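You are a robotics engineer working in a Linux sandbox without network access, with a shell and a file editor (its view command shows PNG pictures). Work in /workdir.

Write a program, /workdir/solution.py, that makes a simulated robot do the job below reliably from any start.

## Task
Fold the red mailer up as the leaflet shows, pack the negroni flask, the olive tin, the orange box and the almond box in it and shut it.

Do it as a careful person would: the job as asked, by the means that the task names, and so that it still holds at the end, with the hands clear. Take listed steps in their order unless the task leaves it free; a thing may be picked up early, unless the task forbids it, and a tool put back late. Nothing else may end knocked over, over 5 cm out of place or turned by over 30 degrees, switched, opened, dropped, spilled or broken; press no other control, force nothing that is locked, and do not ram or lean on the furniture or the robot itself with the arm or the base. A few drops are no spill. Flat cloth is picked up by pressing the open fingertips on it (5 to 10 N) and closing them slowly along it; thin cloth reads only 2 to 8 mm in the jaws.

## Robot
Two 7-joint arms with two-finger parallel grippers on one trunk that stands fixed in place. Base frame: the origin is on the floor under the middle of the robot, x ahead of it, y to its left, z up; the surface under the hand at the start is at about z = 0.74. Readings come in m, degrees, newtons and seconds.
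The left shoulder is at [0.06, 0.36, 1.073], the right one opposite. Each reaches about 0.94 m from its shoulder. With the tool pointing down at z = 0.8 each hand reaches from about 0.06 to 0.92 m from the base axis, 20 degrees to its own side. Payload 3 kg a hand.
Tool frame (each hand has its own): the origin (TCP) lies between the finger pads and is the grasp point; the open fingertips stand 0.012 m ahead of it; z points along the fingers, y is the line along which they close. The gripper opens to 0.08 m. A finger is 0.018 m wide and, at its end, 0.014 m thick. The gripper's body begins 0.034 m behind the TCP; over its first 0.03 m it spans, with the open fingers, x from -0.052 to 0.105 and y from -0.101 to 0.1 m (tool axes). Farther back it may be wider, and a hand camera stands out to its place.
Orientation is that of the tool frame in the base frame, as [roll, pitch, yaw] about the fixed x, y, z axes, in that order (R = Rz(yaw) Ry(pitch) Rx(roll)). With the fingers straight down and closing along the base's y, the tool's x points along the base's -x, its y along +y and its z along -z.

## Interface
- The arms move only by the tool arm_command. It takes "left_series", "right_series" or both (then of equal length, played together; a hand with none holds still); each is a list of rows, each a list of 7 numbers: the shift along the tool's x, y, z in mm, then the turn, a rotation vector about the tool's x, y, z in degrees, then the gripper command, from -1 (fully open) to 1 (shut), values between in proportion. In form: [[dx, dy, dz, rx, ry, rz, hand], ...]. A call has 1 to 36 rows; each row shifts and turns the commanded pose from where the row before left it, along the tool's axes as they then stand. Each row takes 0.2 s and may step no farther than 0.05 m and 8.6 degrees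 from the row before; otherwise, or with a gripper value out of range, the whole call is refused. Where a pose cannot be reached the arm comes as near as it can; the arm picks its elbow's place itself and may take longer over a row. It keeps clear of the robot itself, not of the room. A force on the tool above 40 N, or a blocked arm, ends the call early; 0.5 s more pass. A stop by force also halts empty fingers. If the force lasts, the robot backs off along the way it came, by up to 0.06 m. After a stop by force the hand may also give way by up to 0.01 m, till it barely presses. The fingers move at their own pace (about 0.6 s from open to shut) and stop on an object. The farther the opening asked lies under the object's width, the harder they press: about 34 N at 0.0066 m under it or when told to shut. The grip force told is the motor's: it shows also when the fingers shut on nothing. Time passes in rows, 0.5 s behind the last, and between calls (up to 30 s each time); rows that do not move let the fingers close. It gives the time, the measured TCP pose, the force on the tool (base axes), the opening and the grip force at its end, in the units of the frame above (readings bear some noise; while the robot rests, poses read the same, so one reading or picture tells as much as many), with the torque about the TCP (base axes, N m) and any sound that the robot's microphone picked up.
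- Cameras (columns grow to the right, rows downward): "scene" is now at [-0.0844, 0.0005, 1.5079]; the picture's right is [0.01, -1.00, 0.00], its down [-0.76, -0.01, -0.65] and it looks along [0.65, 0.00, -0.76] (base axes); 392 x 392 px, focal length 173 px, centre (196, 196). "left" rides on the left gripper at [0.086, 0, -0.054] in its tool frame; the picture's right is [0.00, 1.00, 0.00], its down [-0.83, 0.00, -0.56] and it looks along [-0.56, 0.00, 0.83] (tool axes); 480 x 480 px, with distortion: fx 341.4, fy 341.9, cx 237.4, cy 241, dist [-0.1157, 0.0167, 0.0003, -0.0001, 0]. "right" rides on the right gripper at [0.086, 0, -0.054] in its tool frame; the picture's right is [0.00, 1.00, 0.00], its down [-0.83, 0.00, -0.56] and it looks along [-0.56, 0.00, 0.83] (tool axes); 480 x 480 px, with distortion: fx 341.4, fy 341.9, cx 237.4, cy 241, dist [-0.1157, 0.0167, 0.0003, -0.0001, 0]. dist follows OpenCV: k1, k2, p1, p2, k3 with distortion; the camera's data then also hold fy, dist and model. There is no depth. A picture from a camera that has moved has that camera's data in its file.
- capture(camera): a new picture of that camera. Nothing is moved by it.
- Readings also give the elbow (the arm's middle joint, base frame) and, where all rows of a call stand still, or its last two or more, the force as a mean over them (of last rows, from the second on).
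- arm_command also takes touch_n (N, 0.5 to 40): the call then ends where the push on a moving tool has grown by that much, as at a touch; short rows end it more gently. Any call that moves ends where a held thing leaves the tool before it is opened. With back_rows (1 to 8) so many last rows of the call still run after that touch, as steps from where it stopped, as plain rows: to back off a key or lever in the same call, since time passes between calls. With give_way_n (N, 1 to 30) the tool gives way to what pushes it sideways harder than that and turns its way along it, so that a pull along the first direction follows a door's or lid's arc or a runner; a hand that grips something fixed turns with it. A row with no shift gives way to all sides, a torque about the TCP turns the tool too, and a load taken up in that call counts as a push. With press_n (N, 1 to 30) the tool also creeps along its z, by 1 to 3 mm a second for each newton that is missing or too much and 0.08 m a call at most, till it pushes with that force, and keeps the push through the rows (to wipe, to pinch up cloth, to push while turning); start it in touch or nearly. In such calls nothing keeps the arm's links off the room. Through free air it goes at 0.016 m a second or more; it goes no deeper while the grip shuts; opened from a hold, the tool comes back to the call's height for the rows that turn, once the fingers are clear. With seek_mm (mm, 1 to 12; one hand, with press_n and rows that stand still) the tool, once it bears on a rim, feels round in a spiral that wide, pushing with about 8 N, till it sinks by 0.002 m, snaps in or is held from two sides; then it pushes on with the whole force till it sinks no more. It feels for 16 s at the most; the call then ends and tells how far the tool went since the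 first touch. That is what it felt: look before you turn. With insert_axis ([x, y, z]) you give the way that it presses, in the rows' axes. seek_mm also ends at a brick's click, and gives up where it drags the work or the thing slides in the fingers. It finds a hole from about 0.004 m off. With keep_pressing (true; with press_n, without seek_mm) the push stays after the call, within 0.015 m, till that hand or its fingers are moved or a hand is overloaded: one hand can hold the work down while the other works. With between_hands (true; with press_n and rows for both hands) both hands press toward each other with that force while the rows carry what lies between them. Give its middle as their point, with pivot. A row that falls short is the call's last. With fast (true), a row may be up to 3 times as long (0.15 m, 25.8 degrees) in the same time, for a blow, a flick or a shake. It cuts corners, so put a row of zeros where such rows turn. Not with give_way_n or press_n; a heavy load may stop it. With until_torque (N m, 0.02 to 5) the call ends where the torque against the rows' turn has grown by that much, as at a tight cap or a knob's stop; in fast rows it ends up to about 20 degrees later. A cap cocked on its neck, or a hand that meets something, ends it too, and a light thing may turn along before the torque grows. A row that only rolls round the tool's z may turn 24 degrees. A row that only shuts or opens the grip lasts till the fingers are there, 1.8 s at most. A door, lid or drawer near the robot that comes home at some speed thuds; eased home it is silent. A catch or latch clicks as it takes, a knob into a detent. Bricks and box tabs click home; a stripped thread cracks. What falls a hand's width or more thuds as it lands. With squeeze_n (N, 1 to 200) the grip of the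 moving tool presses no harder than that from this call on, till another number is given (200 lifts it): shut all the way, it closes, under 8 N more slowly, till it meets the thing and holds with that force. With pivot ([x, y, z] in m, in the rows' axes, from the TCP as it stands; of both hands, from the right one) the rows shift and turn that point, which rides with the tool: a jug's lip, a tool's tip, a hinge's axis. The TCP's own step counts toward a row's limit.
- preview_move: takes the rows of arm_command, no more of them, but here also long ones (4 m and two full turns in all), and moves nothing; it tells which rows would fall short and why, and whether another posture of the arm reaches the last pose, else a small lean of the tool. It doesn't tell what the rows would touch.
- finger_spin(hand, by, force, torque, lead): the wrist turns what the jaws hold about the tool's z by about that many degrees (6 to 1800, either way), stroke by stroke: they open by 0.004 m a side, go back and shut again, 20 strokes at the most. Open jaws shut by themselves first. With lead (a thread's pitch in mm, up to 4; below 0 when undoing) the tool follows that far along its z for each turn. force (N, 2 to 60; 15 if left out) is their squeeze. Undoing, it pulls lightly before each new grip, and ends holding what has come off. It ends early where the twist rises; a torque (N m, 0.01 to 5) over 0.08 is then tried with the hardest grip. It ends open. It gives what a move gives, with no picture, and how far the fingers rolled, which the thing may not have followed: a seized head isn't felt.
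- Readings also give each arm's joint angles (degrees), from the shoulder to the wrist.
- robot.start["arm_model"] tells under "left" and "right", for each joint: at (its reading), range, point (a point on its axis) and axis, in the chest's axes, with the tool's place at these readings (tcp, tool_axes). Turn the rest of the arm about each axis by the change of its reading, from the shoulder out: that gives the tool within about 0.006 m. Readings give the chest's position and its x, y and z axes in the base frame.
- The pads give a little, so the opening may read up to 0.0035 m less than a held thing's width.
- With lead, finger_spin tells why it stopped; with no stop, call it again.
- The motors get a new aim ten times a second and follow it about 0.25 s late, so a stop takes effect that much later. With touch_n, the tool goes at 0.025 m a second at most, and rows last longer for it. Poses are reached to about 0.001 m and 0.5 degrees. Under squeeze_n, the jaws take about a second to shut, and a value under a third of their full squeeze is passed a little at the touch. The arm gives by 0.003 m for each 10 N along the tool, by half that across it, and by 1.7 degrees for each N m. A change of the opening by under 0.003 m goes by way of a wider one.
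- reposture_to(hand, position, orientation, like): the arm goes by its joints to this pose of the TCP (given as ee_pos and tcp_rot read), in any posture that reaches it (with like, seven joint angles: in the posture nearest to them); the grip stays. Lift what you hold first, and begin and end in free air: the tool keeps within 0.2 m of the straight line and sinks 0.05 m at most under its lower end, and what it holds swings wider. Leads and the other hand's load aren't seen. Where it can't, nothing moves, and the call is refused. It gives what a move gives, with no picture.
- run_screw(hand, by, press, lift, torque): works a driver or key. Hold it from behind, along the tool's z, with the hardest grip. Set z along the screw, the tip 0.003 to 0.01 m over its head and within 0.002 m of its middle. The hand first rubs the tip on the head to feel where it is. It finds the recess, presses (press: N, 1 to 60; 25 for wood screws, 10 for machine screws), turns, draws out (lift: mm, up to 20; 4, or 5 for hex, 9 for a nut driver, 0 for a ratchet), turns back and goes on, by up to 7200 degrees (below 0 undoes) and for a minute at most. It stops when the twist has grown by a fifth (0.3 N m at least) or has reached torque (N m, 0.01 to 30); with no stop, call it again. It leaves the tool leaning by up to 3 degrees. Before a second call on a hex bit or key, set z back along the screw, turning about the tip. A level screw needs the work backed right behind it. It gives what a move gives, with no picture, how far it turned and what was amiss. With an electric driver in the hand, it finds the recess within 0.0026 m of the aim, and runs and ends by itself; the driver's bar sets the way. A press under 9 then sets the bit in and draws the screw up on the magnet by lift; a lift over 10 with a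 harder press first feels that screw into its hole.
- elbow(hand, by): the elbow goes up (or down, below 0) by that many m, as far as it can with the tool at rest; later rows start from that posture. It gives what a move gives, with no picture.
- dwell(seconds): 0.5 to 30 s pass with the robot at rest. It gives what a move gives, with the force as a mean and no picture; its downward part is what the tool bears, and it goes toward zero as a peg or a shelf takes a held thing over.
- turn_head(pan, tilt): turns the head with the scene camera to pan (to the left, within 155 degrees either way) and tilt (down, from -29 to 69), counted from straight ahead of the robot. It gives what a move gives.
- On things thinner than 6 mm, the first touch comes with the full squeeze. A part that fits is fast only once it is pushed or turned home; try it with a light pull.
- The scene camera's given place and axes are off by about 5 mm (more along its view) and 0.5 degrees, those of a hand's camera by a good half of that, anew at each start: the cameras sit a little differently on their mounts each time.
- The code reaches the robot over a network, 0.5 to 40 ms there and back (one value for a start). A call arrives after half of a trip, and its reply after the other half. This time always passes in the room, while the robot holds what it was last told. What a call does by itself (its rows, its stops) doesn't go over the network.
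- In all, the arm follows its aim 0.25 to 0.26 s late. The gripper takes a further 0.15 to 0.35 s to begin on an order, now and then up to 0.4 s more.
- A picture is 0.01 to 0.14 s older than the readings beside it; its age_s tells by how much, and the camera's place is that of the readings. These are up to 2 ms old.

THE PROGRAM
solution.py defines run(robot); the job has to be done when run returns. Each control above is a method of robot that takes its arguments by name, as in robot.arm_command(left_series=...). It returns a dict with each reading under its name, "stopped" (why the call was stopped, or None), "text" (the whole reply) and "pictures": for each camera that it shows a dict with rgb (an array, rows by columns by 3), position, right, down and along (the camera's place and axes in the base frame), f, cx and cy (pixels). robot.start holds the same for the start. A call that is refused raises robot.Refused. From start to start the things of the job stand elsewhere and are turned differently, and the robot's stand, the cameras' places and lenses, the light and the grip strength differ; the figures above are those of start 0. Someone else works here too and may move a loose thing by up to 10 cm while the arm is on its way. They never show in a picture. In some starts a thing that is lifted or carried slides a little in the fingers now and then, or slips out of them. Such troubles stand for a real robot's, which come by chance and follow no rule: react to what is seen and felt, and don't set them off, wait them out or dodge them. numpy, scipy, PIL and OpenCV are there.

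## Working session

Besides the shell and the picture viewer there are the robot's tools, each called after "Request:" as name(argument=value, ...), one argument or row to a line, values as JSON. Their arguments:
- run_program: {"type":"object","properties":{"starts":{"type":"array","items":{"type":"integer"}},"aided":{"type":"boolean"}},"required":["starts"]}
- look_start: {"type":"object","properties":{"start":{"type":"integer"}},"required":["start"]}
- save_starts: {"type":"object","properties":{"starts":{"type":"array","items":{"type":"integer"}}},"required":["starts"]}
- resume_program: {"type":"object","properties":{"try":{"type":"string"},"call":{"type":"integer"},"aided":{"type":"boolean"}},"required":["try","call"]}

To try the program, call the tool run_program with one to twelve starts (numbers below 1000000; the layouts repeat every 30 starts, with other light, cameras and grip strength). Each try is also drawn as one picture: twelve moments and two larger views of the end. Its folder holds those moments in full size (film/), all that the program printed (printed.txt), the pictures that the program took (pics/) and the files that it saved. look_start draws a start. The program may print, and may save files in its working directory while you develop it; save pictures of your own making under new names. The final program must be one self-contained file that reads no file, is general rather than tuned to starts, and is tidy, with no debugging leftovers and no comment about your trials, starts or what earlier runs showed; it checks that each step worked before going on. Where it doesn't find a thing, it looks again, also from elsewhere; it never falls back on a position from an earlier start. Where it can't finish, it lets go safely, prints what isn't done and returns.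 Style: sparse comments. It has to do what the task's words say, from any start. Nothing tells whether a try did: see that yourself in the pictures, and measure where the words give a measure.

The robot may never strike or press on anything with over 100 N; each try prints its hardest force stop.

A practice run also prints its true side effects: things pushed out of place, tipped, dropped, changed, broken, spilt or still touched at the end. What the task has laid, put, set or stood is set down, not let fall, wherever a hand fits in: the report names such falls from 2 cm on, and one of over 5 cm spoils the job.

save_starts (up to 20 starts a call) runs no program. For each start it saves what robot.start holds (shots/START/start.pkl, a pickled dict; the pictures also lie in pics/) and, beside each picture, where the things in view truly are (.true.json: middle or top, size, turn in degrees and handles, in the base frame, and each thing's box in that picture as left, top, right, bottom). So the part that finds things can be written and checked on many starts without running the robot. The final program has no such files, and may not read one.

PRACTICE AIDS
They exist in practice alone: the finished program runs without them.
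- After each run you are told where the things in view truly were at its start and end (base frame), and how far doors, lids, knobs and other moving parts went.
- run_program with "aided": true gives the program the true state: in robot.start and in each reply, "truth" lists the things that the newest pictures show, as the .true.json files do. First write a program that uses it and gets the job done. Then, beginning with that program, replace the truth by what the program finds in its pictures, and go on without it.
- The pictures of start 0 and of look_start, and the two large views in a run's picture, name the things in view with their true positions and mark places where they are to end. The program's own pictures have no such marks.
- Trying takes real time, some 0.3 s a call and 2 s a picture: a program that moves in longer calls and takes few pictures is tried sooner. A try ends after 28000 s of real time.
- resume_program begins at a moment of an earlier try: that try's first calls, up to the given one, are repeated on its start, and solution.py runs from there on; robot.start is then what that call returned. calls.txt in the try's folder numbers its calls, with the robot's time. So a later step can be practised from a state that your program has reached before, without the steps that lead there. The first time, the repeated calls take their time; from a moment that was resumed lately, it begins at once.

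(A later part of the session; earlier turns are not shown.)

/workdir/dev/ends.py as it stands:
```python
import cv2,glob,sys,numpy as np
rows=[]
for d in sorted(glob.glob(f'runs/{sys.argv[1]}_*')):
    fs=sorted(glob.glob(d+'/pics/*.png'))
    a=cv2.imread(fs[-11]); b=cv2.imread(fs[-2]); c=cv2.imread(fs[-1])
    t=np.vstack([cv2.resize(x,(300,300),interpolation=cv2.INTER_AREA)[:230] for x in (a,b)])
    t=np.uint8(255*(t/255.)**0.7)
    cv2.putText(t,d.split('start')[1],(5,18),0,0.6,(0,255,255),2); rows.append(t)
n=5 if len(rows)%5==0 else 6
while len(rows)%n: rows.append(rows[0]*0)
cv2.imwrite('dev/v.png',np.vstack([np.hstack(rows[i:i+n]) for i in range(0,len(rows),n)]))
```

Request:
run_program(
  starts=[252,253,254,255,256,257,258,259,260,261],
)

```text
start 252: the program ran to its end; ended at 703 s after 427 calls; force stops 0; side effects: none; picture: runs/122_start252/film.png
truly, at the start (base frame, m): red mailer middle [0.505, 0.054, 0.741], turned -107.0 degrees; negroni flask middle [0.6, 0.336, 0.749], turned 157.0 degrees; red mailer inside top [0.509, 0.053, 0.743], turned -107.0 degrees; olive tin middle [0.757, 0.274, 0.749], turned -150.0 degrees; orange box middle [0.639, -0.25, 0.749], turned 51.0 degrees; almond box middle [0.459, -0.272, 0.75], turned -121.0 degrees; red mailer left inner wall middle [0.562, 0.239, 0.741], turned to 0.0 degrees (shut 90.0, open 0.0); red mailer left wall top middle [0.552, 0.208, 0.741], turned to 0.0 degrees (shut 90.0, open 0.0); red mailer left front ear middle [0.457, 0.196, 0.741], turned to -0.0 degrees (shut 90.0, open 0.0); red mailer left outer wall middle [0.543, 0.177, 0.741], turned to -0.0 degrees (shut 90.0, open 0.0); red mailer right inner wall middle [0.449, -0.13, 0.741],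 turned to 0.0 degrees (shut 90.0, open 0.0); red mailer right wall top middle [0.458, -0.099, 0.741], turned to 0.0 degrees (shut 90.0, open 0.0); red mailer right back ear middle [0.553, -0.087, 0.741], turned to 0.0 degrees (shut 90.0, open 0.0); red mailer right outer wall middle [0.468, -0.068, 0.741], turned to -0.0 degrees (shut 90.0, open 0.0); red mailer left back ear middle [0.624, 0.145, 0.741], turned to 0.0 degrees (shut 90.0, open 0.0); red mailer right lid wing middle [0.642, -0.101, 0.741], turned to 0.0 degrees (shut 90.0, open 0.0)
truly, at the end (base frame, m): red mailer left wall top middle [0.592, 0.087, 0.801], turned to 82.1 degrees (shut 90.0, open 0.0); red mailer left lid wing middle [0.591, 0.078, 0.776], turned to 92.9 degrees (shut 90.0, open 0.0); red mailer left outer wall middle [0.592, 0.091, 0.771], turned to 89.6 degrees (shut 90.0, open 0.0); red mailer left inner wall middle [0.592, 0.084, 0.772], turned to 97.2 degrees (shut 90.0, open 0.0); red mailer right wall top middle [0.583, -0.103, 0.801], turned to 81.2 degrees (shut 90.0, open 0.0); red mailer right outer wall middle [0.583, -0.106, 0.771], turned to 89.6 degrees (shut 90.0, open 0.0); red mailer lid middle [0.588, -0.008, 0.798], turned to 91.0 degrees (shut 90.0, open 0.0); red mailer front wall middle [0.528, -0.005, 0.771], turned to 88.2 degrees (shut 90.0, open 0.0); red mailer right inner wall middle [0.584, -0.099, 0.773], turned to 98.0 degrees (shut 90.0, open 0.0); red mailer tuck flap middle [0.531, -0.005, 0.77], turned to 88.6 degrees (shut 90.0, open 0.0); red mailer back wall middle [0.646, -0.01, 0.771], turned to 91.3 degrees (shut 90.0, open 0.0)
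truly, parts that move: red mailer left inner wall turns from 90 (shut) to 0 (open) degrees: 0 at the start, 0 to 105.8 on the way, 97.2 at the end; red mailer left wall top turns from 90 (shut) to 0 (open) degrees: 0 at the start, -0.1 to 97.5 on the way, 82.1 at the end; red mailer left front ear turns from 90 (shut) to 0 (open) degrees: -0 at the start, -57.9 to 148.2 on the way, 89.5 at the end; red mailer left outer wall turns from 90 (shut) to 0 (open) degrees: -0 at the start, -1.7 to 90.4 on the way, 89.6 at the end; red mailer right inner wall turns from 90 (shut) to 0 (open) degrees: 0 at the start, 0 to 106.8 on the way, 98 at the end; red mailer right wall top turns from 90 (shut) to 0 (open) degrees: 0 at the start, 0 to 98 on the way, 81.2 at the end; red mailer right back ear turns from 90 (shut) to 0 (open) degrees: 0 at the start, -33.6 to 142.9 on the way, 89.5 at the end; red mailer right outer wall turns from 90 (shut) to 0 (open) degrees: -0 at the start, -0.5 to 90.5 on the way, 89.6 at the end
The mailer is folded, packed and shut.

start 253: the program ran to its end; ended at 704 s after 426 calls; force stops 0; side effects: none; picture: runs/122_start253/film.png
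truly, at the start (base frame, m): red mailer middle [0.539, 0.025, 0.741], turned -110.0 degrees; negroni flask middle [0.726, 0.251, 0.749], turned -168.0 degrees; red mailer inside top [0.543, 0.024, 0.743], turned -110.0 degrees; olive tin middle [0.629, 0.337, 0.749], turned 82.0 degrees; orange box middle [0.618, -0.362, 0.749], turned -161.0 degrees; almond box middle [0.48, -0.393, 0.75], turned 56.0 degrees; red mailer left front ear middle [0.498, 0.169, 0.741], turned to -0.0 degrees (shut 90.0, open 0.0); red mailer left inner wall middle [0.605, 0.207, 0.741], turned to 0.0 degrees (shut 90.0, open 0.0); red mailer left wall top middle [0.594, 0.176, 0.741], turned to 0.0 degrees (shut 90.0, open 0.0); red mailer left outer wall middle [0.583, 0.145, 0.741], turned to -0.0 degrees (shut 90.0, open 0.0); red mailer right back ear middle [0.579, -0.118, 0.741], turned to 0.0 degrees (shut 90.0, open 0.0); red mailer right lid wing middle [0.667, -0.138, 0.741], turned to 0.0 degrees (shut 90.0, open 0.0); red mailer right inner wall middle [0.473, -0.156, 0.741], turned to 0.0 degrees (shut 90.0, open 0.0); red mailer right wall top middle [0.484, -0.126, 0.741], turned to 0.0 degrees (shut 90.0, open 0.0); red mailer left back ear middle [0.662, 0.109, 0.741], turned to 0.0 degrees (shut 90.0, open 0.0); red mailer front wall middle [0.456, 0.055, 0.741], turned to 0.0 degrees (shut 90.0, open 0.0)
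truly, at the end (base frame, m): red mailer middle [0.594, -0.005, 0.741], turned -91.0 degrees; red mailer left wall top middle [0.596, 0.09, 0.801], turned to 81.4 degrees (shut 90.0, open 0.0); red mailer left lid wing middle [0.596, 0.081, 0.776], turned to 92.7 degrees (shut 90.0, open 0.0); red mailer left outer wall middle [0.596, 0.094, 0.771], turned to 89.6 degrees (shut 90.0, open 0.0); red mailer left inner wall middle [0.596, 0.087, 0.773], turned to 97.8 degrees (shut 90.0, open 0.0); red mailer right wall top middle [0.592, -0.1, 0.801], turned to 81.8 degrees (shut 90.0, open 0.0); red mailer right outer wall middle [0.592, -0.103, 0.771], turned to 89.6 degrees (shut 90.0, open 0.0); red mailer lid middle [0.594, -0.005, 0.798], turned to 91.0 degrees (shut 90.0, open 0.0); red mailer front wall middle [0.535, -0.003, 0.771], turned to 89.1 degrees (shut 90.0, open 0.0); red mailer right lid wing middle [0.592, -0.091, 0.776], turned to 92.7 degrees (shut 90.0, open 0.0); red mailer tuck flap middle [0.538, -0.004, 0.77], turned to 88.6 degrees (shut 90.0, open 0.0); red mailer back wall middle [0.652, -0.006, 0.771], turned to 91.3 degrees (shut 90.0, open 0.0); leaflet middle [0.944, -0.085, 0.873], turned -86.0 degrees
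truly, parts that move: red mailer left front ear turns from 90 (shut) to 0 (open) degrees: -0 at the start, -54 to 150.3 on the way, 89.5 at the end; red mailer left inner wall turns from 90 (shut) to 0 (open) degrees: 0 at the start, 0 to 109.6 on the way, 97.8 at the end; red mailer left wall top turns from 90 (shut) to 0 (open) degrees: 0 at the start, 0 to 98 on the way, 81.4 at the end; red mailer left outer wall turns from 90 (shut) to 0 (open) degrees: -0 at the start, -2.1 to 90.4 on the way, 89.6 at the end; red mailer right back ear turns from 90 (shut) to 0 (open) degrees: 0 at the start, -32.7 to 141.1 on the way, 89.5 at the end; red mailer right lid wing turns from 90 (shut) to 0 (open) degrees: 0 at the start, 0 to 172 on the way, 92.7 at the end; red mailer right inner wall turns from 90 (shut) to 0 (open) degrees: 0 at the start, 0 to 101.4 on the way, 97.4 at the end; red mailer right wall top turns from 90 (shut) to 0 (open) degrees: 0 at the start, 0 to 97.5 on the way, 81.8 at the end
The mailer is folded, packed and shut.

start 254: the program ran to its end; ended at 690 s after 415 calls; force stops 0; side effects: none; picture: runs/122_start254/film.png
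truly, at the start (base frame, m): red mailer middle [0.511, -0.052, 0.741], turned -86.0 degrees; negroni flask middle [0.588, 0.373, 0.749], turned 129.0 degrees; red mailer inside top [0.515, -0.052, 0.743], turned -86.0 degrees; olive tin middle [0.765, 0.184, 0.749], turned 129.0 degrees; orange box middle [0.582, -0.336, 0.749], turned 66.0 degrees; almond box middle [0.712, -0.239, 0.75], turned -107.0 degrees; red mailer right inner wall middle [0.524, -0.245, 0.741], turned to 0.0 degrees (shut 90.0, open 0.0); red mailer right wall top middle [0.522, -0.212, 0.741], turned to 0.0 degrees (shut 90.0, open 0.0); red mailer right outer wall middle [0.52, -0.179, 0.741], turned to -0.0 degrees (shut 90.0, open 0.0); red mailer right front ear middle [0.432, -0.179, 0.741], turned to -0.0 degrees (shut 90.0, open 0.0); red mailer left inner wall middle [0.498, 0.141, 0.741], turned to 0.0 degrees (shut 90.0, open 0.0); red mailer right back ear middle [0.606, -0.167, 0.741], turned to 0.0 degrees (shut 90.0, open 0.0); red mailer left wall top middle [0.5, 0.109, 0.741], turned to 0.0 degrees (shut 90.0, open 0.0); red mailer left back ear middle [0.59, 0.075, 0.741], turned to 0.0 degrees (shut 90.0, open 0.0); red mailer left outer wall middle [0.502, 0.076, 0.741], turned to -0.0 degrees (shut 90.0, open 0.0); red mailer front wall middle [0.423, -0.058, 0.741], turned to 0.0 degrees (shut 90.0, open 0.0)
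truly, at the end (base frame, m): red mailer middle [0.597, -0.006, 0.741], turned -92.0 degrees; red mailer left wall top middle [0.599, 0.089, 0.801], turned to 81.0 degrees (shut 90.0, open 0.0); red mailer left lid wing middle [0.599, 0.08, 0.776], turned to 92.7 degrees (shut 90.0, open 0.0); red mailer left outer wall middle [0.599, 0.093, 0.771], turned to 89.6 degrees (shut 90.0, open 0.0); red mailer left inner wall middle [0.599, 0.086, 0.773], turned to 98.2 degrees (shut 90.0, open 0.0); red mailer right wall top middle [0.594, -0.101, 0.801], turned to 80.9 degrees (shut 90.0, open 0.0); red mailer right outer wall middle [0.594, -0.104, 0.771], turned to 89.6 degrees (shut 90.0, open 0.0); red mailer lid middle [0.597, -0.006, 0.798], turned to 91.0 degrees (shut 90.0, open 0.0); red mailer front wall middle [0.537, -0.004, 0.771], turned to 88.0 degrees (shut 90.0, open 0.0); red mailer right inner wall middle [0.594, -0.097, 0.773], turned to 98.4 degrees (shut 90.0, open 0.0); red mailer tuck flap middle [0.54, -0.004, 0.77], turned to 88.5 degrees (shut 90.0, open 0.0); red mailer back wall middle [0.655, -0.007, 0.771], turned to 91.3 degrees (shut 90.0, open 0.0); leaflet middle [0.942, -0.038, 0.873], turned -84.0 degrees
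truly, parts that move: red mailer right inner wall turns from 90 (shut) to 0 (open) degrees: 0 at the start, 0 to 107.3 on the way, 98.4 at the end; red mailer right wall top turns from 90 (shut) to 0 (open) degrees: 0 at the start, 0 to 97.6 on the way, 80.9 at the end; red mailer right outer wall turns from 90 (shut) to 0 (open) degrees: -0 at the start, -0.4 to 90.5 on the way, 89.6 at the end; red mailer right front ear turns from 90 (shut) to 0 (open) degrees: -0 at the start, -56.8 to 149.7 on the way, 89.5 at the end; red mailer left inner wall turns from 90 (shut) to 0 (open) degrees: 0 at the start, 0 to 104.3 on the way, 98.2 at the end; red mailer right back ear turns from 90 (shut) to 0 (open) degrees: 0 at the start, -30.6 to 143.2 on the way, 89.5 at the end; red mailer left wall top turns from 90 (shut) to 0 (open) degrees: 0 at the start, -0.1 to 98.3 on the way, 81 at the end; red mailer left back ear turns from 90 (shut) to 0 (open) degrees: 0 at the start, -30.6 to 151.8 on the way, 89.5 at the end
The mailer is folded, packed and shut.

start 255: the program ran to its end; ended at 667 s after 383 calls; force stops 0; side effects: none; picture: runs/122_start255/film.png
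truly, at the start (base frame, m): red mailer middle [0.494, -0.079, 0.741], turned -89.0 degrees; negroni flask middle [0.483, 0.219, 0.749], turned 116.0 degrees; red mailer inside top [0.498, -0.079, 0.743], turned -89.0 degrees; olive tin middle [0.688, 0.105, 0.749], turned -56.0 degrees; orange box middle [0.537, -0.531, 0.749], turned -124.0 degrees; almond box middle [0.507, -0.377, 0.75], turned 47.0 degrees; red mailer left wall top middle [0.491, 0.082, 0.741], turned to 0.0 degrees (shut 90.0, open 0.0); red mailer left outer wall middle [0.492, 0.049, 0.741], turned to -0.0 degrees (shut 90.0, open 0.0); red mailer left inner wall middle [0.491, 0.114, 0.741], turned to 0.0 degrees (shut 90.0, open 0.0); red mailer left front ear middle [0.405, 0.041, 0.741], turned to -0.0 degrees (shut 90.0, open 0.0); red mailer left back ear middle [0.579, 0.044, 0.741], turned to 0.0 degrees (shut 90.0, open 0.0); red mailer right inner wall middle [0.498, -0.272, 0.741], turned to 0.0 degrees (shut 90.0, open 0.0); red mailer right wall top middle [0.497, -0.24, 0.741], turned to 0.0 degrees (shut 90.0, open 0.0); red mailer front wall middle [0.406, -0.08, 0.741], turned to 0.0 degrees (shut 90.0, open 0.0); red mailer back wall middle [0.583, -0.077, 0.741], turned to -0.0 degrees (shut 90.0, open 0.0); red mailer right outer wall middle [0.496, -0.207, 0.741], turned to -0.0 degrees (shut 90.0, open 0.0)
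truly, at the end (base frame, m): red mailer middle [0.579, -0.005, 0.741], turned -92.0 degrees; red mailer left wall top middle [0.582, 0.09, 0.801], turned to 80.6 degrees (shut 90.0, open 0.0); red mailer left lid wing middle [0.582, 0.08, 0.776], turned to 94.3 degrees (shut 90.0, open 0.0); red mailer left outer wall middle [0.582, 0.093, 0.771], turned to 89.6 degrees (shut 90.0, open 0.0); red mailer left inner wall middle [0.582, 0.086, 0.773], turned to 98.6 degrees (shut 90.0, open 0.0); red mailer right wall top middle [0.577, -0.1, 0.801], turned to 80.5 degrees (shut 90.0, open 0.0); red mailer right outer wall middle [0.577, -0.104, 0.771], turned to 89.6 degrees (shut 90.0, open 0.0); red mailer lid middle [0.58, -0.005, 0.798], turned to 91.0 degrees (shut 90.0, open 0.0); red mailer right inner wall middle [0.577, -0.097, 0.773], turned to 98.7 degrees (shut 90.0, open 0.0); red mailer front wall middle [0.52, -0.003, 0.771], turned to 88.9 degrees (shut 90.0, open 0.0); red mailer right lid wing middle [0.577, -0.091, 0.776], turned to 92.8 degrees (shut 90.0, open 0.0); red mailer tuck flap middle [0.523, -0.004, 0.77], turned to 88.6 degrees (shut 90.0, open 0.0); red mailer back wall middle [0.638, -0.007, 0.771], turned to 91.3 degrees (shut 90.0, open 0.0); leaflet middle [0.891, -0.064, 0.873], turned -88.0 degrees
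truly, parts that move: red mailer left wall top turns from 90 (shut) to 0 (open) degrees: 0 at the start, 0 to 97.9 on the way, 80.6 at the end; red mailer left outer wall turns from 90 (shut) to 0 (open) degrees: -0 at the start, -1.2 to 90.4 on the way, 89.6 at the end; red mailer left inner wall turns from 90 (shut) to 0 (open) degrees: 0 at the start, 0 to 109.3 on the way, 98.6 at the end; red mailer left front ear turns from 90 (shut) to 0 (open) degrees: -0 at the start, -27.9 to 147.7 on the way, 89.5 at the end; red mailer left back ear turns from 90 (shut) to 0 (open) degrees: 0 at the start, -30.8 to 148.1 on the way, 89.5 at the end; red mailer right inner wall turns from 90 (shut) to 0 (open) degrees: 0 at the start, 0 to 110.1 on the way, 98.7 at the end; red mailer right wall top turns from 90 (shut) to 0 (open) degrees: 0 at the start, 0 to 88.4 on the way, 80.5 at the end; red mailer front wall turns from 90 (shut) to 0 (open) degrees: 0 at the start, 0 to 147 on the way, 88.9 at the end
The mailer is folded, packed and shut.

start 256: the program ran to its end; ended at 656 s after 385 calls; force stops 0; side effects: none; picture: runs/122_start256/film.png
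truly, at the start (base frame, m): red mailer middle [0.484, -0.066, 0.741], turned -89.0 degrees; negroni flask middle [0.538, 0.268, 0.749], turned 165.0 degrees; red mailer inside top [0.488, -0.066, 0.743], turned -89.0 degrees; olive tin middle [0.625, 0.176, 0.749], turned -91.0 degrees; orange box middle [0.506, -0.338, 0.749], turned -160.0 degrees; almond box middle [0.475, -0.489, 0.75], turned -18.0 degrees; red mailer right inner wall middle [0.486, -0.26, 0.741], turned to 0.0 degrees (shut 90.0, open 0.0); red mailer right wall top middle [0.486, -0.227, 0.741], turned to 0.0 degrees (shut 90.0, open 0.0); red mailer right outer wall middle [0.486, -0.194, 0.741], turned to -0.0 degrees (shut 90.0, open 0.0); red mailer right front ear middle [0.398, -0.188, 0.741], turned to -0.0 degrees (shut 90.0, open 0.0); red mailer right back ear middle [0.573, -0.187, 0.741], turned to 0.0 degrees (shut 90.0, open 0.0); red mailer right lid wing middle [0.662, -0.173, 0.741], turned to 0.0 degrees (shut 90.0, open 0.0); red mailer front wall middle [0.396, -0.067, 0.741], turned to 0.0 degrees (shut 90.0, open 0.0); red mailer left inner wall middle [0.483, 0.127, 0.741], turned to 0.0 degrees (shut 90.0, open 0.0); red mailer back wall middle [0.573, -0.066, 0.741], turned to -0.0 degrees (shut 90.0, open 0.0); red mailer left wall top middle [0.483, 0.094, 0.741], turned to 0.0 degrees (shut 90.0, open 0.0)
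truly, at the end (base frame, m): red mailer left wall top middle [0.58, 0.084, 0.801], turned to 80.7 degrees (shut 90.0, open 0.0); red mailer left lid wing middle [0.58, 0.074, 0.776], turned to 92.9 degrees (shut 90.0, open 0.0); red mailer left outer wall middle [0.58, 0.087, 0.771], turned to 89.6 degrees (shut 90.0, open 0.0); red mailer left inner wall middle [0.58, 0.08, 0.773], turned to 98.5 degrees (shut 90.0, open 0.0); red mailer right wall top middle [0.578, -0.107, 0.801], turned to 80.3 degrees (shut 90.0, open 0.0); red mailer right outer wall middle [0.578, -0.11, 0.771], turned to 89.6 degrees (shut 90.0, open 0.0); red mailer lid middle [0.579, -0.012, 0.798], turned to 91.0 degrees (shut 90.0, open 0.0); red mailer front wall middle [0.519, -0.011, 0.771], turned to 89.1 degrees (shut 90.0, open 0.0); red mailer tuck flap middle [0.522, -0.011, 0.77], turned to 88.6 degrees (shut 90.0, open 0.0); red mailer back wall middle [0.637, -0.012, 0.771], turned to 91.3 degrees (shut 90.0, open 0.0); leaflet middle [0.902, -0.105, 0.873], turned -93.0 degrees
truly, parts that move: red mailer right inner wall turns from 90 (shut) to 0 (open) degrees: 0 at the start, 0 to 109.4 on the way, 98.9 at the end; red mailer right wall top turns from 90 (shut) to 0 (open) degrees: 0 at the start, 0 to 93.3 on the way, 80.3 at the end; red mailer right outer wall turns from 90 (shut) to 0 (open) degrees: -0 at the start, -0.4 to 90.5 on the way, 89.6 at the end; red mailer right front ear turns from 90 (shut) to 0 (open) degrees: -0 at the start, -52.7 to 148.5 on the way, 89.5 at the end; red mailer right back ear turns from 90 (shut) to 0 (open) degrees: 0 at the start, -32.7 to 141.2 on the way, 89.5 at the end; red mailer right lid wing turns from 90 (shut) to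 0 (open) degrees: 0 at the start, 0 to 172 on the way, 93.1 at the end; red mailer front wall turns from 90 (shut) to 0 (open) degrees: 0 at the start, 0 to 153.3 on the way, 89.1 at the end; red mailer left inner wall turns from 90 (shut) to 0 (open) degrees: 0 at the start, 0 to 109.5 on the way, 98.5 at the end
The mailer is folded, packed and shut.

start 257: the program ran to its end; ended at 678 s after 393 calls; force stops 0; side effects: none; picture: runs/122_start257/film.png
truly, at the start (base frame, m): red mailer middle [0.614, -0.158, 0.741], turned -89.0 degrees; negroni flask middle [0.583, 0.148, 0.749], turned 19.0 degrees; red mailer inside top [0.618, -0.158, 0.743], turned -89.0 degrees; olive tin middle [0.763, 0.081, 0.749], turned 68.0 degrees; orange box middle [0.796, -0.448, 0.749], turned -156.0 degrees; almond box middle [0.692, -0.44, 0.75], turned 15.0 degrees; red mailer right inner wall middle [0.618, -0.351, 0.741], turned to 0.0 degrees (shut 90.0, open 0.0); red mailer right front ear middle [0.53, -0.281, 0.741], turned to -0.0 degrees (shut 90.0, open 0.0); red mailer right wall top middle [0.618, -0.319, 0.741], turned to 0.0 degrees (shut 90.0, open 0.0); red mailer right outer wall middle [0.617, -0.286, 0.741], turned to -0.0 degrees (shut 90.0, open 0.0); red mailer left inner wall middle [0.61, 0.035, 0.741], turned to 0.0 degrees (shut 90.0, open 0.0); red mailer right back ear middle [0.704, -0.277, 0.741], turned to 0.0 degrees (shut 90.0, open 0.0); red mailer left wall top middle [0.611, 0.003, 0.741], turned to 0.0 degrees (shut 90.0, open 0.0); red mailer left front ear middle [0.525, -0.039, 0.741], turned to -0.0 degrees (shut 90.0, open 0.0); red mailer front wall middle [0.526, -0.16, 0.741], turned to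 0.0 degrees (shut 90.0, open 0.0); red mailer left outer wall middle [0.612, -0.03, 0.741], turned to -0.0 degrees (shut 90.0, open 0.0)
truly, at the end (base frame, m): red mailer middle [0.593, -0.004, 0.741], turned -90.0 degrees; red mailer left wall top middle [0.592, 0.092, 0.801], turned to 81.0 degrees (shut 90.0, open 0.0); red mailer left lid wing middle [0.592, 0.082, 0.776], turned to 92.8 degrees (shut 90.0, open 0.0); red mailer left outer wall middle [0.592, 0.095, 0.771], turned to 89.6 degrees (shut 90.0, open 0.0); red mailer left inner wall middle [0.592, 0.088, 0.773], turned to 98.2 degrees (shut 90.0, open 0.0); red mailer right wall top middle [0.593, -0.099, 0.801], turned to 80.8 degrees (shut 90.0, open 0.0); red mailer right outer wall middle [0.593, -0.102, 0.771], turned to 89.6 degrees (shut 90.0, open 0.0); red mailer lid middle [0.593, -0.004, 0.798], turned to 91.0 degrees (shut 90.0, open 0.0); red mailer right inner wall middle [0.593, -0.095, 0.773], turned to 98.4 degrees (shut 90.0, open 0.0); red mailer front wall middle [0.533, -0.004, 0.771], turned to 89.0 degrees (shut 90.0, open 0.0); red mailer tuck flap middle [0.536, -0.004, 0.77], turned to 88.6 degrees (shut 90.0, open 0.0); red mailer back wall middle [0.651, -0.003, 0.771], turned to 91.3 degrees (shut 90.0, open 0.0)
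truly, parts that move: red mailer right inner wall turns from 90 (shut) to 0 (open) degrees: 0 at the start, 0 to 108.9 on the way, 98.4 at the end; red mailer right front ear turns from 90 (shut) to 0 (open) degrees: -0 at the start, -55.7 to 154.3 on the way, 89.5 at the end; red mailer right wall top turns from 90 (shut) to 0 (open) degrees: 0 at the start, 0 to 98.1 on the way, 80.8 at the end; red mailer right outer wall turns from 90 (shut) to 0 (open) degrees: -0 at the start, -0.8 to 90.5 on the way, 89.6 at the end; red mailer left inner wall turns from 90 (shut) to 0 (open) degrees: 0 at the start, 0 to 108.3 on the way, 98.2 at the end; red mailer right back ear turns from 90 (shut) to 0 (open) degrees: 0 at the start, -29.8 to 140.2 on the way, 89.5 at the end; red mailer left wall top turns from 90 (shut) to 0 (open) degrees: 0 at the start, -0.1 to 97.9 on the way, 81 at the end; red mailer left front ear turns from 90 (shut) to 0 (open) degrees: -0 at the start, -55.7 to 149.6 on the way, 89.5 at the end
The mailer is folded, packed and shut.

start 258: the program ran to its end; ended at 669 s after 394 calls; force stops 0; side effects: none; picture: runs/122_start258/film.png
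truly, at the start (base frame, m): red mailer middle [0.525, -0.014, 0.741], turned -118.0 degrees; negroni flask middle [0.436, 0.285, 0.749], turned -116.0 degrees; red mailer inside top [0.529, -0.016, 0.743], turned -118.0 degrees; olive tin middle [0.523, 0.274, 0.749], turned -105.0 degrees; orange box middle [0.414, -0.34, 0.749], turned -151.0 degrees; almond box middle [0.652, -0.284, 0.75], turned -75.0 degrees; red mailer right lid wing middle [0.629, -0.193, 0.741], turned to 0.0 degrees (shut 90.0, open 0.0); red mailer right back ear middle [0.544, -0.162, 0.741], turned to 0.0 degrees (shut 90.0, open 0.0); red mailer left inner wall middle [0.617, 0.156, 0.741], turned to 0.0 degrees (shut 90.0, open 0.0); red mailer left wall top middle [0.601, 0.128, 0.741], turned to 0.0 degrees (shut 90.0, open 0.0); red mailer lid middle [0.679, -0.097, 0.741], turned to -0.0 degrees (shut 90.0, open 0.0); red mailer right outer wall middle [0.464, -0.126, 0.741], turned to -0.0 degrees (shut 90.0, open 0.0); red mailer right wall top middle [0.449, -0.155, 0.741], turned to 0.0 degrees (shut 90.0, open 0.0); red mailer back wall middle [0.603, -0.056, 0.741], turned to -0.0 degrees (shut 90.0, open 0.0); red mailer right inner wall middle [0.433, -0.184, 0.741], turned to 0.0 degrees (shut 90.0, open 0.0); red mailer left outer wall middle [0.586, 0.099, 0.741], turned to -0.0 degrees (shut 90.0, open 0.0)
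truly, at the end (base frame, m): red mailer middle [0.576, -0.006, 0.741], turned -92.0 degrees; red mailer left wall top middle [0.578, 0.09, 0.801], turned to 82.5 degrees (shut 90.0, open 0.0); red mailer left front ear middle [0.544, 0.091, 0.771], turned to 89.5 degrees (shut 90.0, open 0.0); red mailer left lid wing middle [0.578, 0.08, 0.776], turned to 93.2 degrees (shut 90.0, open 0.0); red mailer left outer wall middle [0.579, 0.093, 0.771], turned to 89.6 degrees (shut 90.0, open 0.0); red mailer left inner wall middle [0.578, 0.086, 0.772], turned to 96.8 degrees (shut 90.0, open 0.0); red mailer right wall top middle [0.573, -0.101, 0.801], turned to 81.6 degrees (shut 90.0, open 0.0); red mailer right outer wall middle [0.573, -0.104, 0.771], turned to 89.6 degrees (shut 90.0, open 0.0); red mailer lid middle [0.576, -0.006, 0.798], turned to 91.0 degrees (shut 90.0, open 0.0); red mailer front wall middle [0.516, -0.004, 0.771], turned to 87.6 degrees (shut 90.0, open 0.0); red mailer right inner wall middle [0.573, -0.097, 0.772], turned to 97.6 degrees (shut 90.0, open 0.0); red mailer tuck flap middle [0.519, -0.004, 0.77], turned to 88.5 degrees (shut 90.0, open 0.0); red mailer back wall middle [0.634, -0.007, 0.771], turned to 91.3 degrees (shut 90.0, open 0.0); leaflet middle [0.895, 0.032, 0.873], turned -86.0 degrees
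truly, parts that move: red mailer right lid wing turns from 90 (shut) to 0 (open) degrees: 0 at the start, 0 to 172 on the way, 92.7 at the end; red mailer right back ear turns from 90 (shut) to 0 (open) degrees: 0 at the start, -31.9 to 142.5 on the way, 89.5 at the end; red mailer left inner wall turns from 90 (shut) to 0 (open) degrees: 0 at the start, 0 to 107.2 on the way, 96.8 at the end; red mailer left wall top turns from 90 (shut) to 0 (open) degrees: 0 at the start, -0.1 to 98.5 on the way, 82.5 at the end; red mailer lid turns from 90 (shut) to 0 (open) degrees: -0 at the start, -4.4 to 91 on the way, 91 at the end; red mailer right outer wall turns from 90 (shut) to 0 (open) degrees: -0 at the start, -0.2 to 90.4 on the way, 89.6 at the end; red mailer right wall top turns from 90 (shut) to 0 (open) degrees: 0 at the start, 0 to 97.6 on the way, 81.6 at the end; red mailer back wall turns from 90 (shut) to 0 (open) degrees: -0 at the start, -0.2 to 150.1 on the way, 91.3 at the end
The mailer is folded, packed and shut.

start 259: the program ran to its end; ended at 663 s after 381 calls; force stops 0; side effects: none; picture: runs/122_start259/film.png
truly, at the start (base frame, m): red mailer middle [0.624, -0.098, 0.741], turned 138.0 degrees; negroni flask middle [0.548, 0.144, 0.749], turned 168.0 degrees; red mailer inside top [0.621, -0.101, 0.743], turned 138.0 degrees; olive tin middle [0.628, 0.234, 0.749], turned -155.0 degrees; orange box middle [0.727, -0.369, 0.749], turned -159.0 degrees; almond box middle [0.581, -0.451, 0.75], turned 57.0 degrees; red mailer right front ear middle [0.592, 0.048, 0.741], turned to -0.0 degrees (shut 90.0, open 0.0); red mailer tuck flap middle [0.451, -0.29, 0.741], turned to -0.0 degrees (shut 90.0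, open 0.0); red mailer lid middle [0.506, -0.228, 0.741], turned to -0.0 degrees (shut 90.0, open 0.0); red mailer left lid wing middle [0.586, -0.302, 0.741], turned to 0.0 degrees (shut 90.0, open 0.0); red mailer front wall middle [0.683, -0.032, 0.741], turned to 0.0 degrees (shut 90.0, open 0.0); red mailer right wall top middle [0.504, 0.01, 0.741], turned to 0.0 degrees (shut 90.0, open 0.0); red mailer right inner wall middle [0.48, 0.032, 0.741], turned to 0.0 degrees (shut 90.0, open 0.0); red mailer right outer wall middle [0.529, -0.012, 0.741], turned to -0.0 degrees (shut 90.0, open 0.0); red mailer right lid wing middle [0.425, -0.156, 0.741], turned to 0.0 degrees (shut 90.0, open 0.0); red mailer back wall middle [0.564, -0.163, 0.741], turned to -0.0 degrees (shut 90.0, open 0.0)
truly, at the end (base frame, m): red mailer left wall top middle [0.598, 0.084, 0.801], turned to 81.9 degrees (shut 90.0, open 0.0); red mailer left lid wing middle [0.598, 0.074, 0.776], turned to 93.1 degrees (shut 90.0, open 0.0); red mailer left outer wall middle [0.598, 0.087, 0.771], turned to 89.6 degrees (shut 90.0, open 0.0); red mailer left inner wall middle [0.598, 0.08, 0.772], turned to 97.3 degrees (shut 90.0, open 0.0); red mailer right wall top middle [0.594, -0.107, 0.801], turned to 80.1 degrees (shut 90.0, open 0.0); red mailer right outer wall middle [0.594, -0.11, 0.771], turned to 89.6 degrees (shut 90.0, open 0.0); red mailer lid middle [0.596, -0.011, 0.798], turned to 91.1 degrees (shut 90.0, open 0.0); red mailer front wall middle [0.536, -0.01, 0.771], turned to 88.6 degrees (shut 90.0, open 0.0); red mailer tuck flap middle [0.54, -0.01, 0.77], turned to 88.5 degrees (shut 90.0, open 0.0); red mailer back wall middle [0.655, -0.013, 0.771], turned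 to 91.2 degrees (shut 90.0, open 0.0); leaflet middle [0.958, -0.147, 0.873], turned -91.0 degrees
truly, parts that move: red mailer right front ear turns from 90 (shut) to 0 (open) degrees: -0 at the start, -60.3 to 149.1 on the way, 89.5 at the end; red mailer tuck flap turns from 90 (shut) to 0 (open) degrees: -0 at the start, -0 to 115.1 on the way, 88.5 at the end; red mailer lid turns from 90 (shut) to 0 (open) degrees: -0 at the start, -4.3 to 91.1 on the way, 91.1 at the end; red mailer left lid wing turns from 90 (shut) to 0 (open) degrees: 0 at the start, -9 to 172 on the way, 93.1 at the end; red mailer front wall turns from 90 (shut) to 0 (open) degrees: 0 at the start, 0 to 156.9 on the way, 88.6 at the end; red mailer right wall top turns from 90 (shut) to 0 (open) degrees: 0 at the start, 0 to 97.8 on the way, 80.1 at the end; red mailer right inner wall turns from 90 (shut) to 0 (open) degrees: 0 at the start, 0 to 109.9 on the way, 99.1 at the end; red mailer right outer wall turns from 90 (shut) to 0 (open) degrees: -0 at the start, -0.5 to 90.5 on the way, 89.6 at the end
The mailer is folded, packed and shut.

start 260: the program ran to its end; ended at 695 s after 407 calls; force stops 0; side effects: none; picture: runs/122_start260/film.png
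truly, at the start (base frame, m): red mailer middle [0.55, 0.012, 0.741], turned -118.0 degrees; negroni flask middle [0.656, 0.39, 0.749], turned -53.0 degrees; red mailer inside top [0.553, 0.01, 0.743], turned -118.0 degrees; olive tin middle [0.744, 0.269, 0.749], turned -104.0 degrees; orange box middle [0.597, -0.293, 0.749], turned -34.0 degrees; almond box middle [0.615, -0.42, 0.75], turned 142.0 degrees; red mailer left inner wall middle [0.64, 0.183, 0.741], turned to 0.0 degrees (shut 90.0, open 0.0); red mailer right inner wall middle [0.46, -0.159, 0.741], turned to 0.0 degrees (shut 90.0, open 0.0); red mailer right back ear middle [0.571, -0.136, 0.741], turned to 0.0 degrees (shut 90.0, open 0.0); red mailer right wall top middle [0.475, -0.131, 0.741], turned to 0.0 degrees (shut 90.0, open 0.0); red mailer left wall top middle [0.625, 0.154, 0.741], turned to 0.0 degrees (shut 90.0, open 0.0); red mailer right outer wall middle [0.49, -0.102, 0.741], turned to -0.0 degrees (shut 90.0, open 0.0); red mailer right lid wing middle [0.656, -0.167, 0.741], turned to 0.0 degrees (shut 90.0, open 0.0); red mailer left outer wall middle [0.609, 0.125, 0.741], turned to -0.0 degrees (shut 90.0, open 0.0); red mailer left front ear middle [0.529, 0.159, 0.741], turned to -0.0 degrees (shut 90.0, open 0.0); red mailer left back ear middle [0.683, 0.078, 0.741], turned to 0.0 degrees (shut 90.0, open 0.0)
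truly, at the end (base frame, m): red mailer middle [0.595, -0.008, 0.741], turned -92.0 degrees; red mailer left wall top middle [0.597, 0.087, 0.801], turned to 81.2 degrees (shut 90.0, open 0.0); red mailer left lid wing middle [0.597, 0.078, 0.776], turned to 93.1 degrees (shut 90.0, open 0.0); red mailer left outer wall middle [0.597, 0.091, 0.771], turned to 89.6 degrees (shut 90.0, open 0.0); red mailer left inner wall middle [0.597, 0.084, 0.773], turned to 98.0 degrees (shut 90.0, open 0.0); red mailer right wall top middle [0.592, -0.103, 0.801], turned to 81.1 degrees (shut 90.0, open 0.0); red mailer right outer wall middle [0.592, -0.106, 0.771], turned to 89.6 degrees (shut 90.0, open 0.0); red mailer lid middle [0.595, -0.008, 0.798], turned to 91.0 degrees (shut 90.0, open 0.0); red mailer front wall middle [0.535, -0.006, 0.771], turned to 89.1 degrees (shut 90.0, open 0.0); red mailer tuck flap middle [0.538, -0.006, 0.77], turned to 88.6 degrees (shut 90.0, open 0.0); red mailer back wall middle [0.653, -0.009, 0.771], turned to 91.3 degrees (shut 90.0, open 0.0)
truly, parts that move: red mailer left inner wall turns from 90 (shut) to 0 (open) degrees: 0 at the start, 0 to 109.8 on the way, 98 at the end; red mailer right inner wall turns from 90 (shut) to 0 (open) degrees: 0 at the start, 0 to 105.5 on the way, 98.2 at the end; red mailer right back ear turns from 90 (shut) to 0 (open) degrees: 0 at the start, -31.9 to 142.5 on the way, 89.5 at the end; red mailer right wall top turns from 90 (shut) to 0 (open) degrees: 0 at the start, 0 to 95.5 on the way, 81.1 at the end; red mailer left wall top turns from 90 (shut) to 0 (open) degrees: 0 at the start, 0 to 98.5 on the way, 81.2 at the end; red mailer right outer wall turns from 90 (shut) to 0 (open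) degrees: -0 at the start, -0.5 to 90.6 on the way, 89.6 at the end; red mailer right lid wing turns from 90 (shut) to 0 (open) degrees: 0 at the start, 0 to 172 on the way, 93 at the end; red mailer left outer wall turns from 90 (shut) to 0 (open) degrees: -0 at the start, -1.7 to 90.4 on the way, 89.6 at the end
The mailer is folded, packed and shut.

start 261: the program ran to its end; ended at 682 s after 397 calls; force stops 0; side effects: none; picture: runs/122_start261/film.png
truly, at the start (base frame, m): red mailer middle [0.565, -0.113, 0.741], turned -109.0 degrees; negroni flask middle [0.532, 0.224, 0.749], turned 40.0 degrees; red mailer inside top [0.568, -0.115, 0.743], turned -109.0 degrees; olive tin middle [0.709, 0.163, 0.749], turned -68.0 degrees; orange box middle [0.777, -0.347, 0.749], turned 61.0 degrees; almond box middle [0.589, -0.538, 0.75], turned 15.0 degrees; red mailer left inner wall middle [0.627, 0.069, 0.741], turned to 0.0 degrees (shut 90.0, open 0.0); red mailer right inner wall middle [0.502, -0.296, 0.741], turned to 0.0 degrees (shut 90.0, open 0.0); red mailer right back ear middle [0.608, -0.256, 0.741], turned to 0.0 degrees (shut 90.0, open 0.0); red mailer right wall top middle [0.512, -0.266, 0.741], turned to 0.0 degrees (shut 90.0, open 0.0); red mailer left wall top middle [0.617, 0.039, 0.741], turned to 0.0 degrees (shut 90.0, open 0.0); red mailer right lid wing middle [0.696, -0.274, 0.741], turned to 0.0 degrees (shut 90.0, open 0.0); red mailer right outer wall middle [0.523, -0.235, 0.741], turned to -0.0 degrees (shut 90.0, open 0.0); red mailer left front ear middle [0.521, 0.029, 0.741], turned to -0.0 degrees (shut 90.0, open 0.0); red mailer left outer wall middle [0.606, 0.008, 0.741], turned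 to -0.0 degrees (shut 90.0, open 0.0); red mailer left back ear middle [0.686, -0.027, 0.741], turned to 0.0 degrees (shut 90.0, open 0.0)
truly, at the end (base frame, m): red mailer middle [0.591, -0.006, 0.741], turned -91.0 degrees; red mailer left wall top middle [0.594, 0.089, 0.801], turned to 82.3 degrees (shut 90.0, open 0.0); red mailer left lid wing middle [0.594, 0.079, 0.776], turned to 93.8 degrees (shut 90.0, open 0.0); red mailer left outer wall middle [0.594, 0.092, 0.771], turned to 89.6 degrees (shut 90.0, open 0.0); red mailer left inner wall middle [0.594, 0.085, 0.772], turned to 96.9 degrees (shut 90.0, open 0.0); red mailer right wall top middle [0.589, -0.101, 0.801], turned to 81.5 degrees (shut 90.0, open 0.0); red mailer right outer wall middle [0.589, -0.105, 0.771], turned to 89.6 degrees (shut 90.0, open 0.0); red mailer lid middle [0.592, -0.006, 0.798], turned to 91.5 degrees (shut 90.0, open 0.0); red mailer right inner wall middle [0.589, -0.097, 0.772], turned to 97.7 degrees (shut 90.0, open 0.0); red mailer front wall middle [0.532, -0.004, 0.771], turned to 89.1 degrees (shut 90.0, open 0.0); red mailer tuck flap middle [0.535, -0.005, 0.77], turned to 88.0 degrees (shut 90.0, open 0.0); red mailer back wall middle [0.65, -0.008, 0.771], turned to 90.8 degrees (shut 90.0, open 0.0); leaflet middle [0.986, -0.214, 0.873], turned -94.0 degrees
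truly, parts that move: red mailer left inner wall turns from 90 (shut) to 0 (open) degrees: 0 at the start, 0 to 109.6 on the way, 96.9 at the end; red mailer right inner wall turns from 90 (shut) to 0 (open) degrees: 0 at the start, 0 to 103.8 on the way, 97.7 at the end; red mailer right back ear turns from 90 (shut) to 0 (open) degrees: 0 at the start, -31.6 to 141.7 on the way, 89.5 at the end; red mailer right wall top turns from 90 (shut) to 0 (open) degrees: 0 at the start, 0 to 96.9 on the way, 81.5 at the end; red mailer left wall top turns from 90 (shut) to 0 (open) degrees: 0 at the start, 0 to 98.2 on the way, 82.3 at the end; red mailer right lid wing turns from 90 (shut) to 0 (open) degrees: 0 at the start, 0 to 172 on the way, 92.9 at the end; red mailer right outer wall turns from 90 (shut) to 0 (open) degrees: -0 at the start, -0.6 to 90.5 on the way, 89.6 at the end; red mailer left front ear turns from 90 (shut) to 0 (open) degrees: -0 at the start, -56.4 to 151.8 on the way, 89.5 at the end
The mailer is folded, packed and shut.
```

```bash
cd /workdir; python3 dev/ends.py 122
```

```text
(no output)
```

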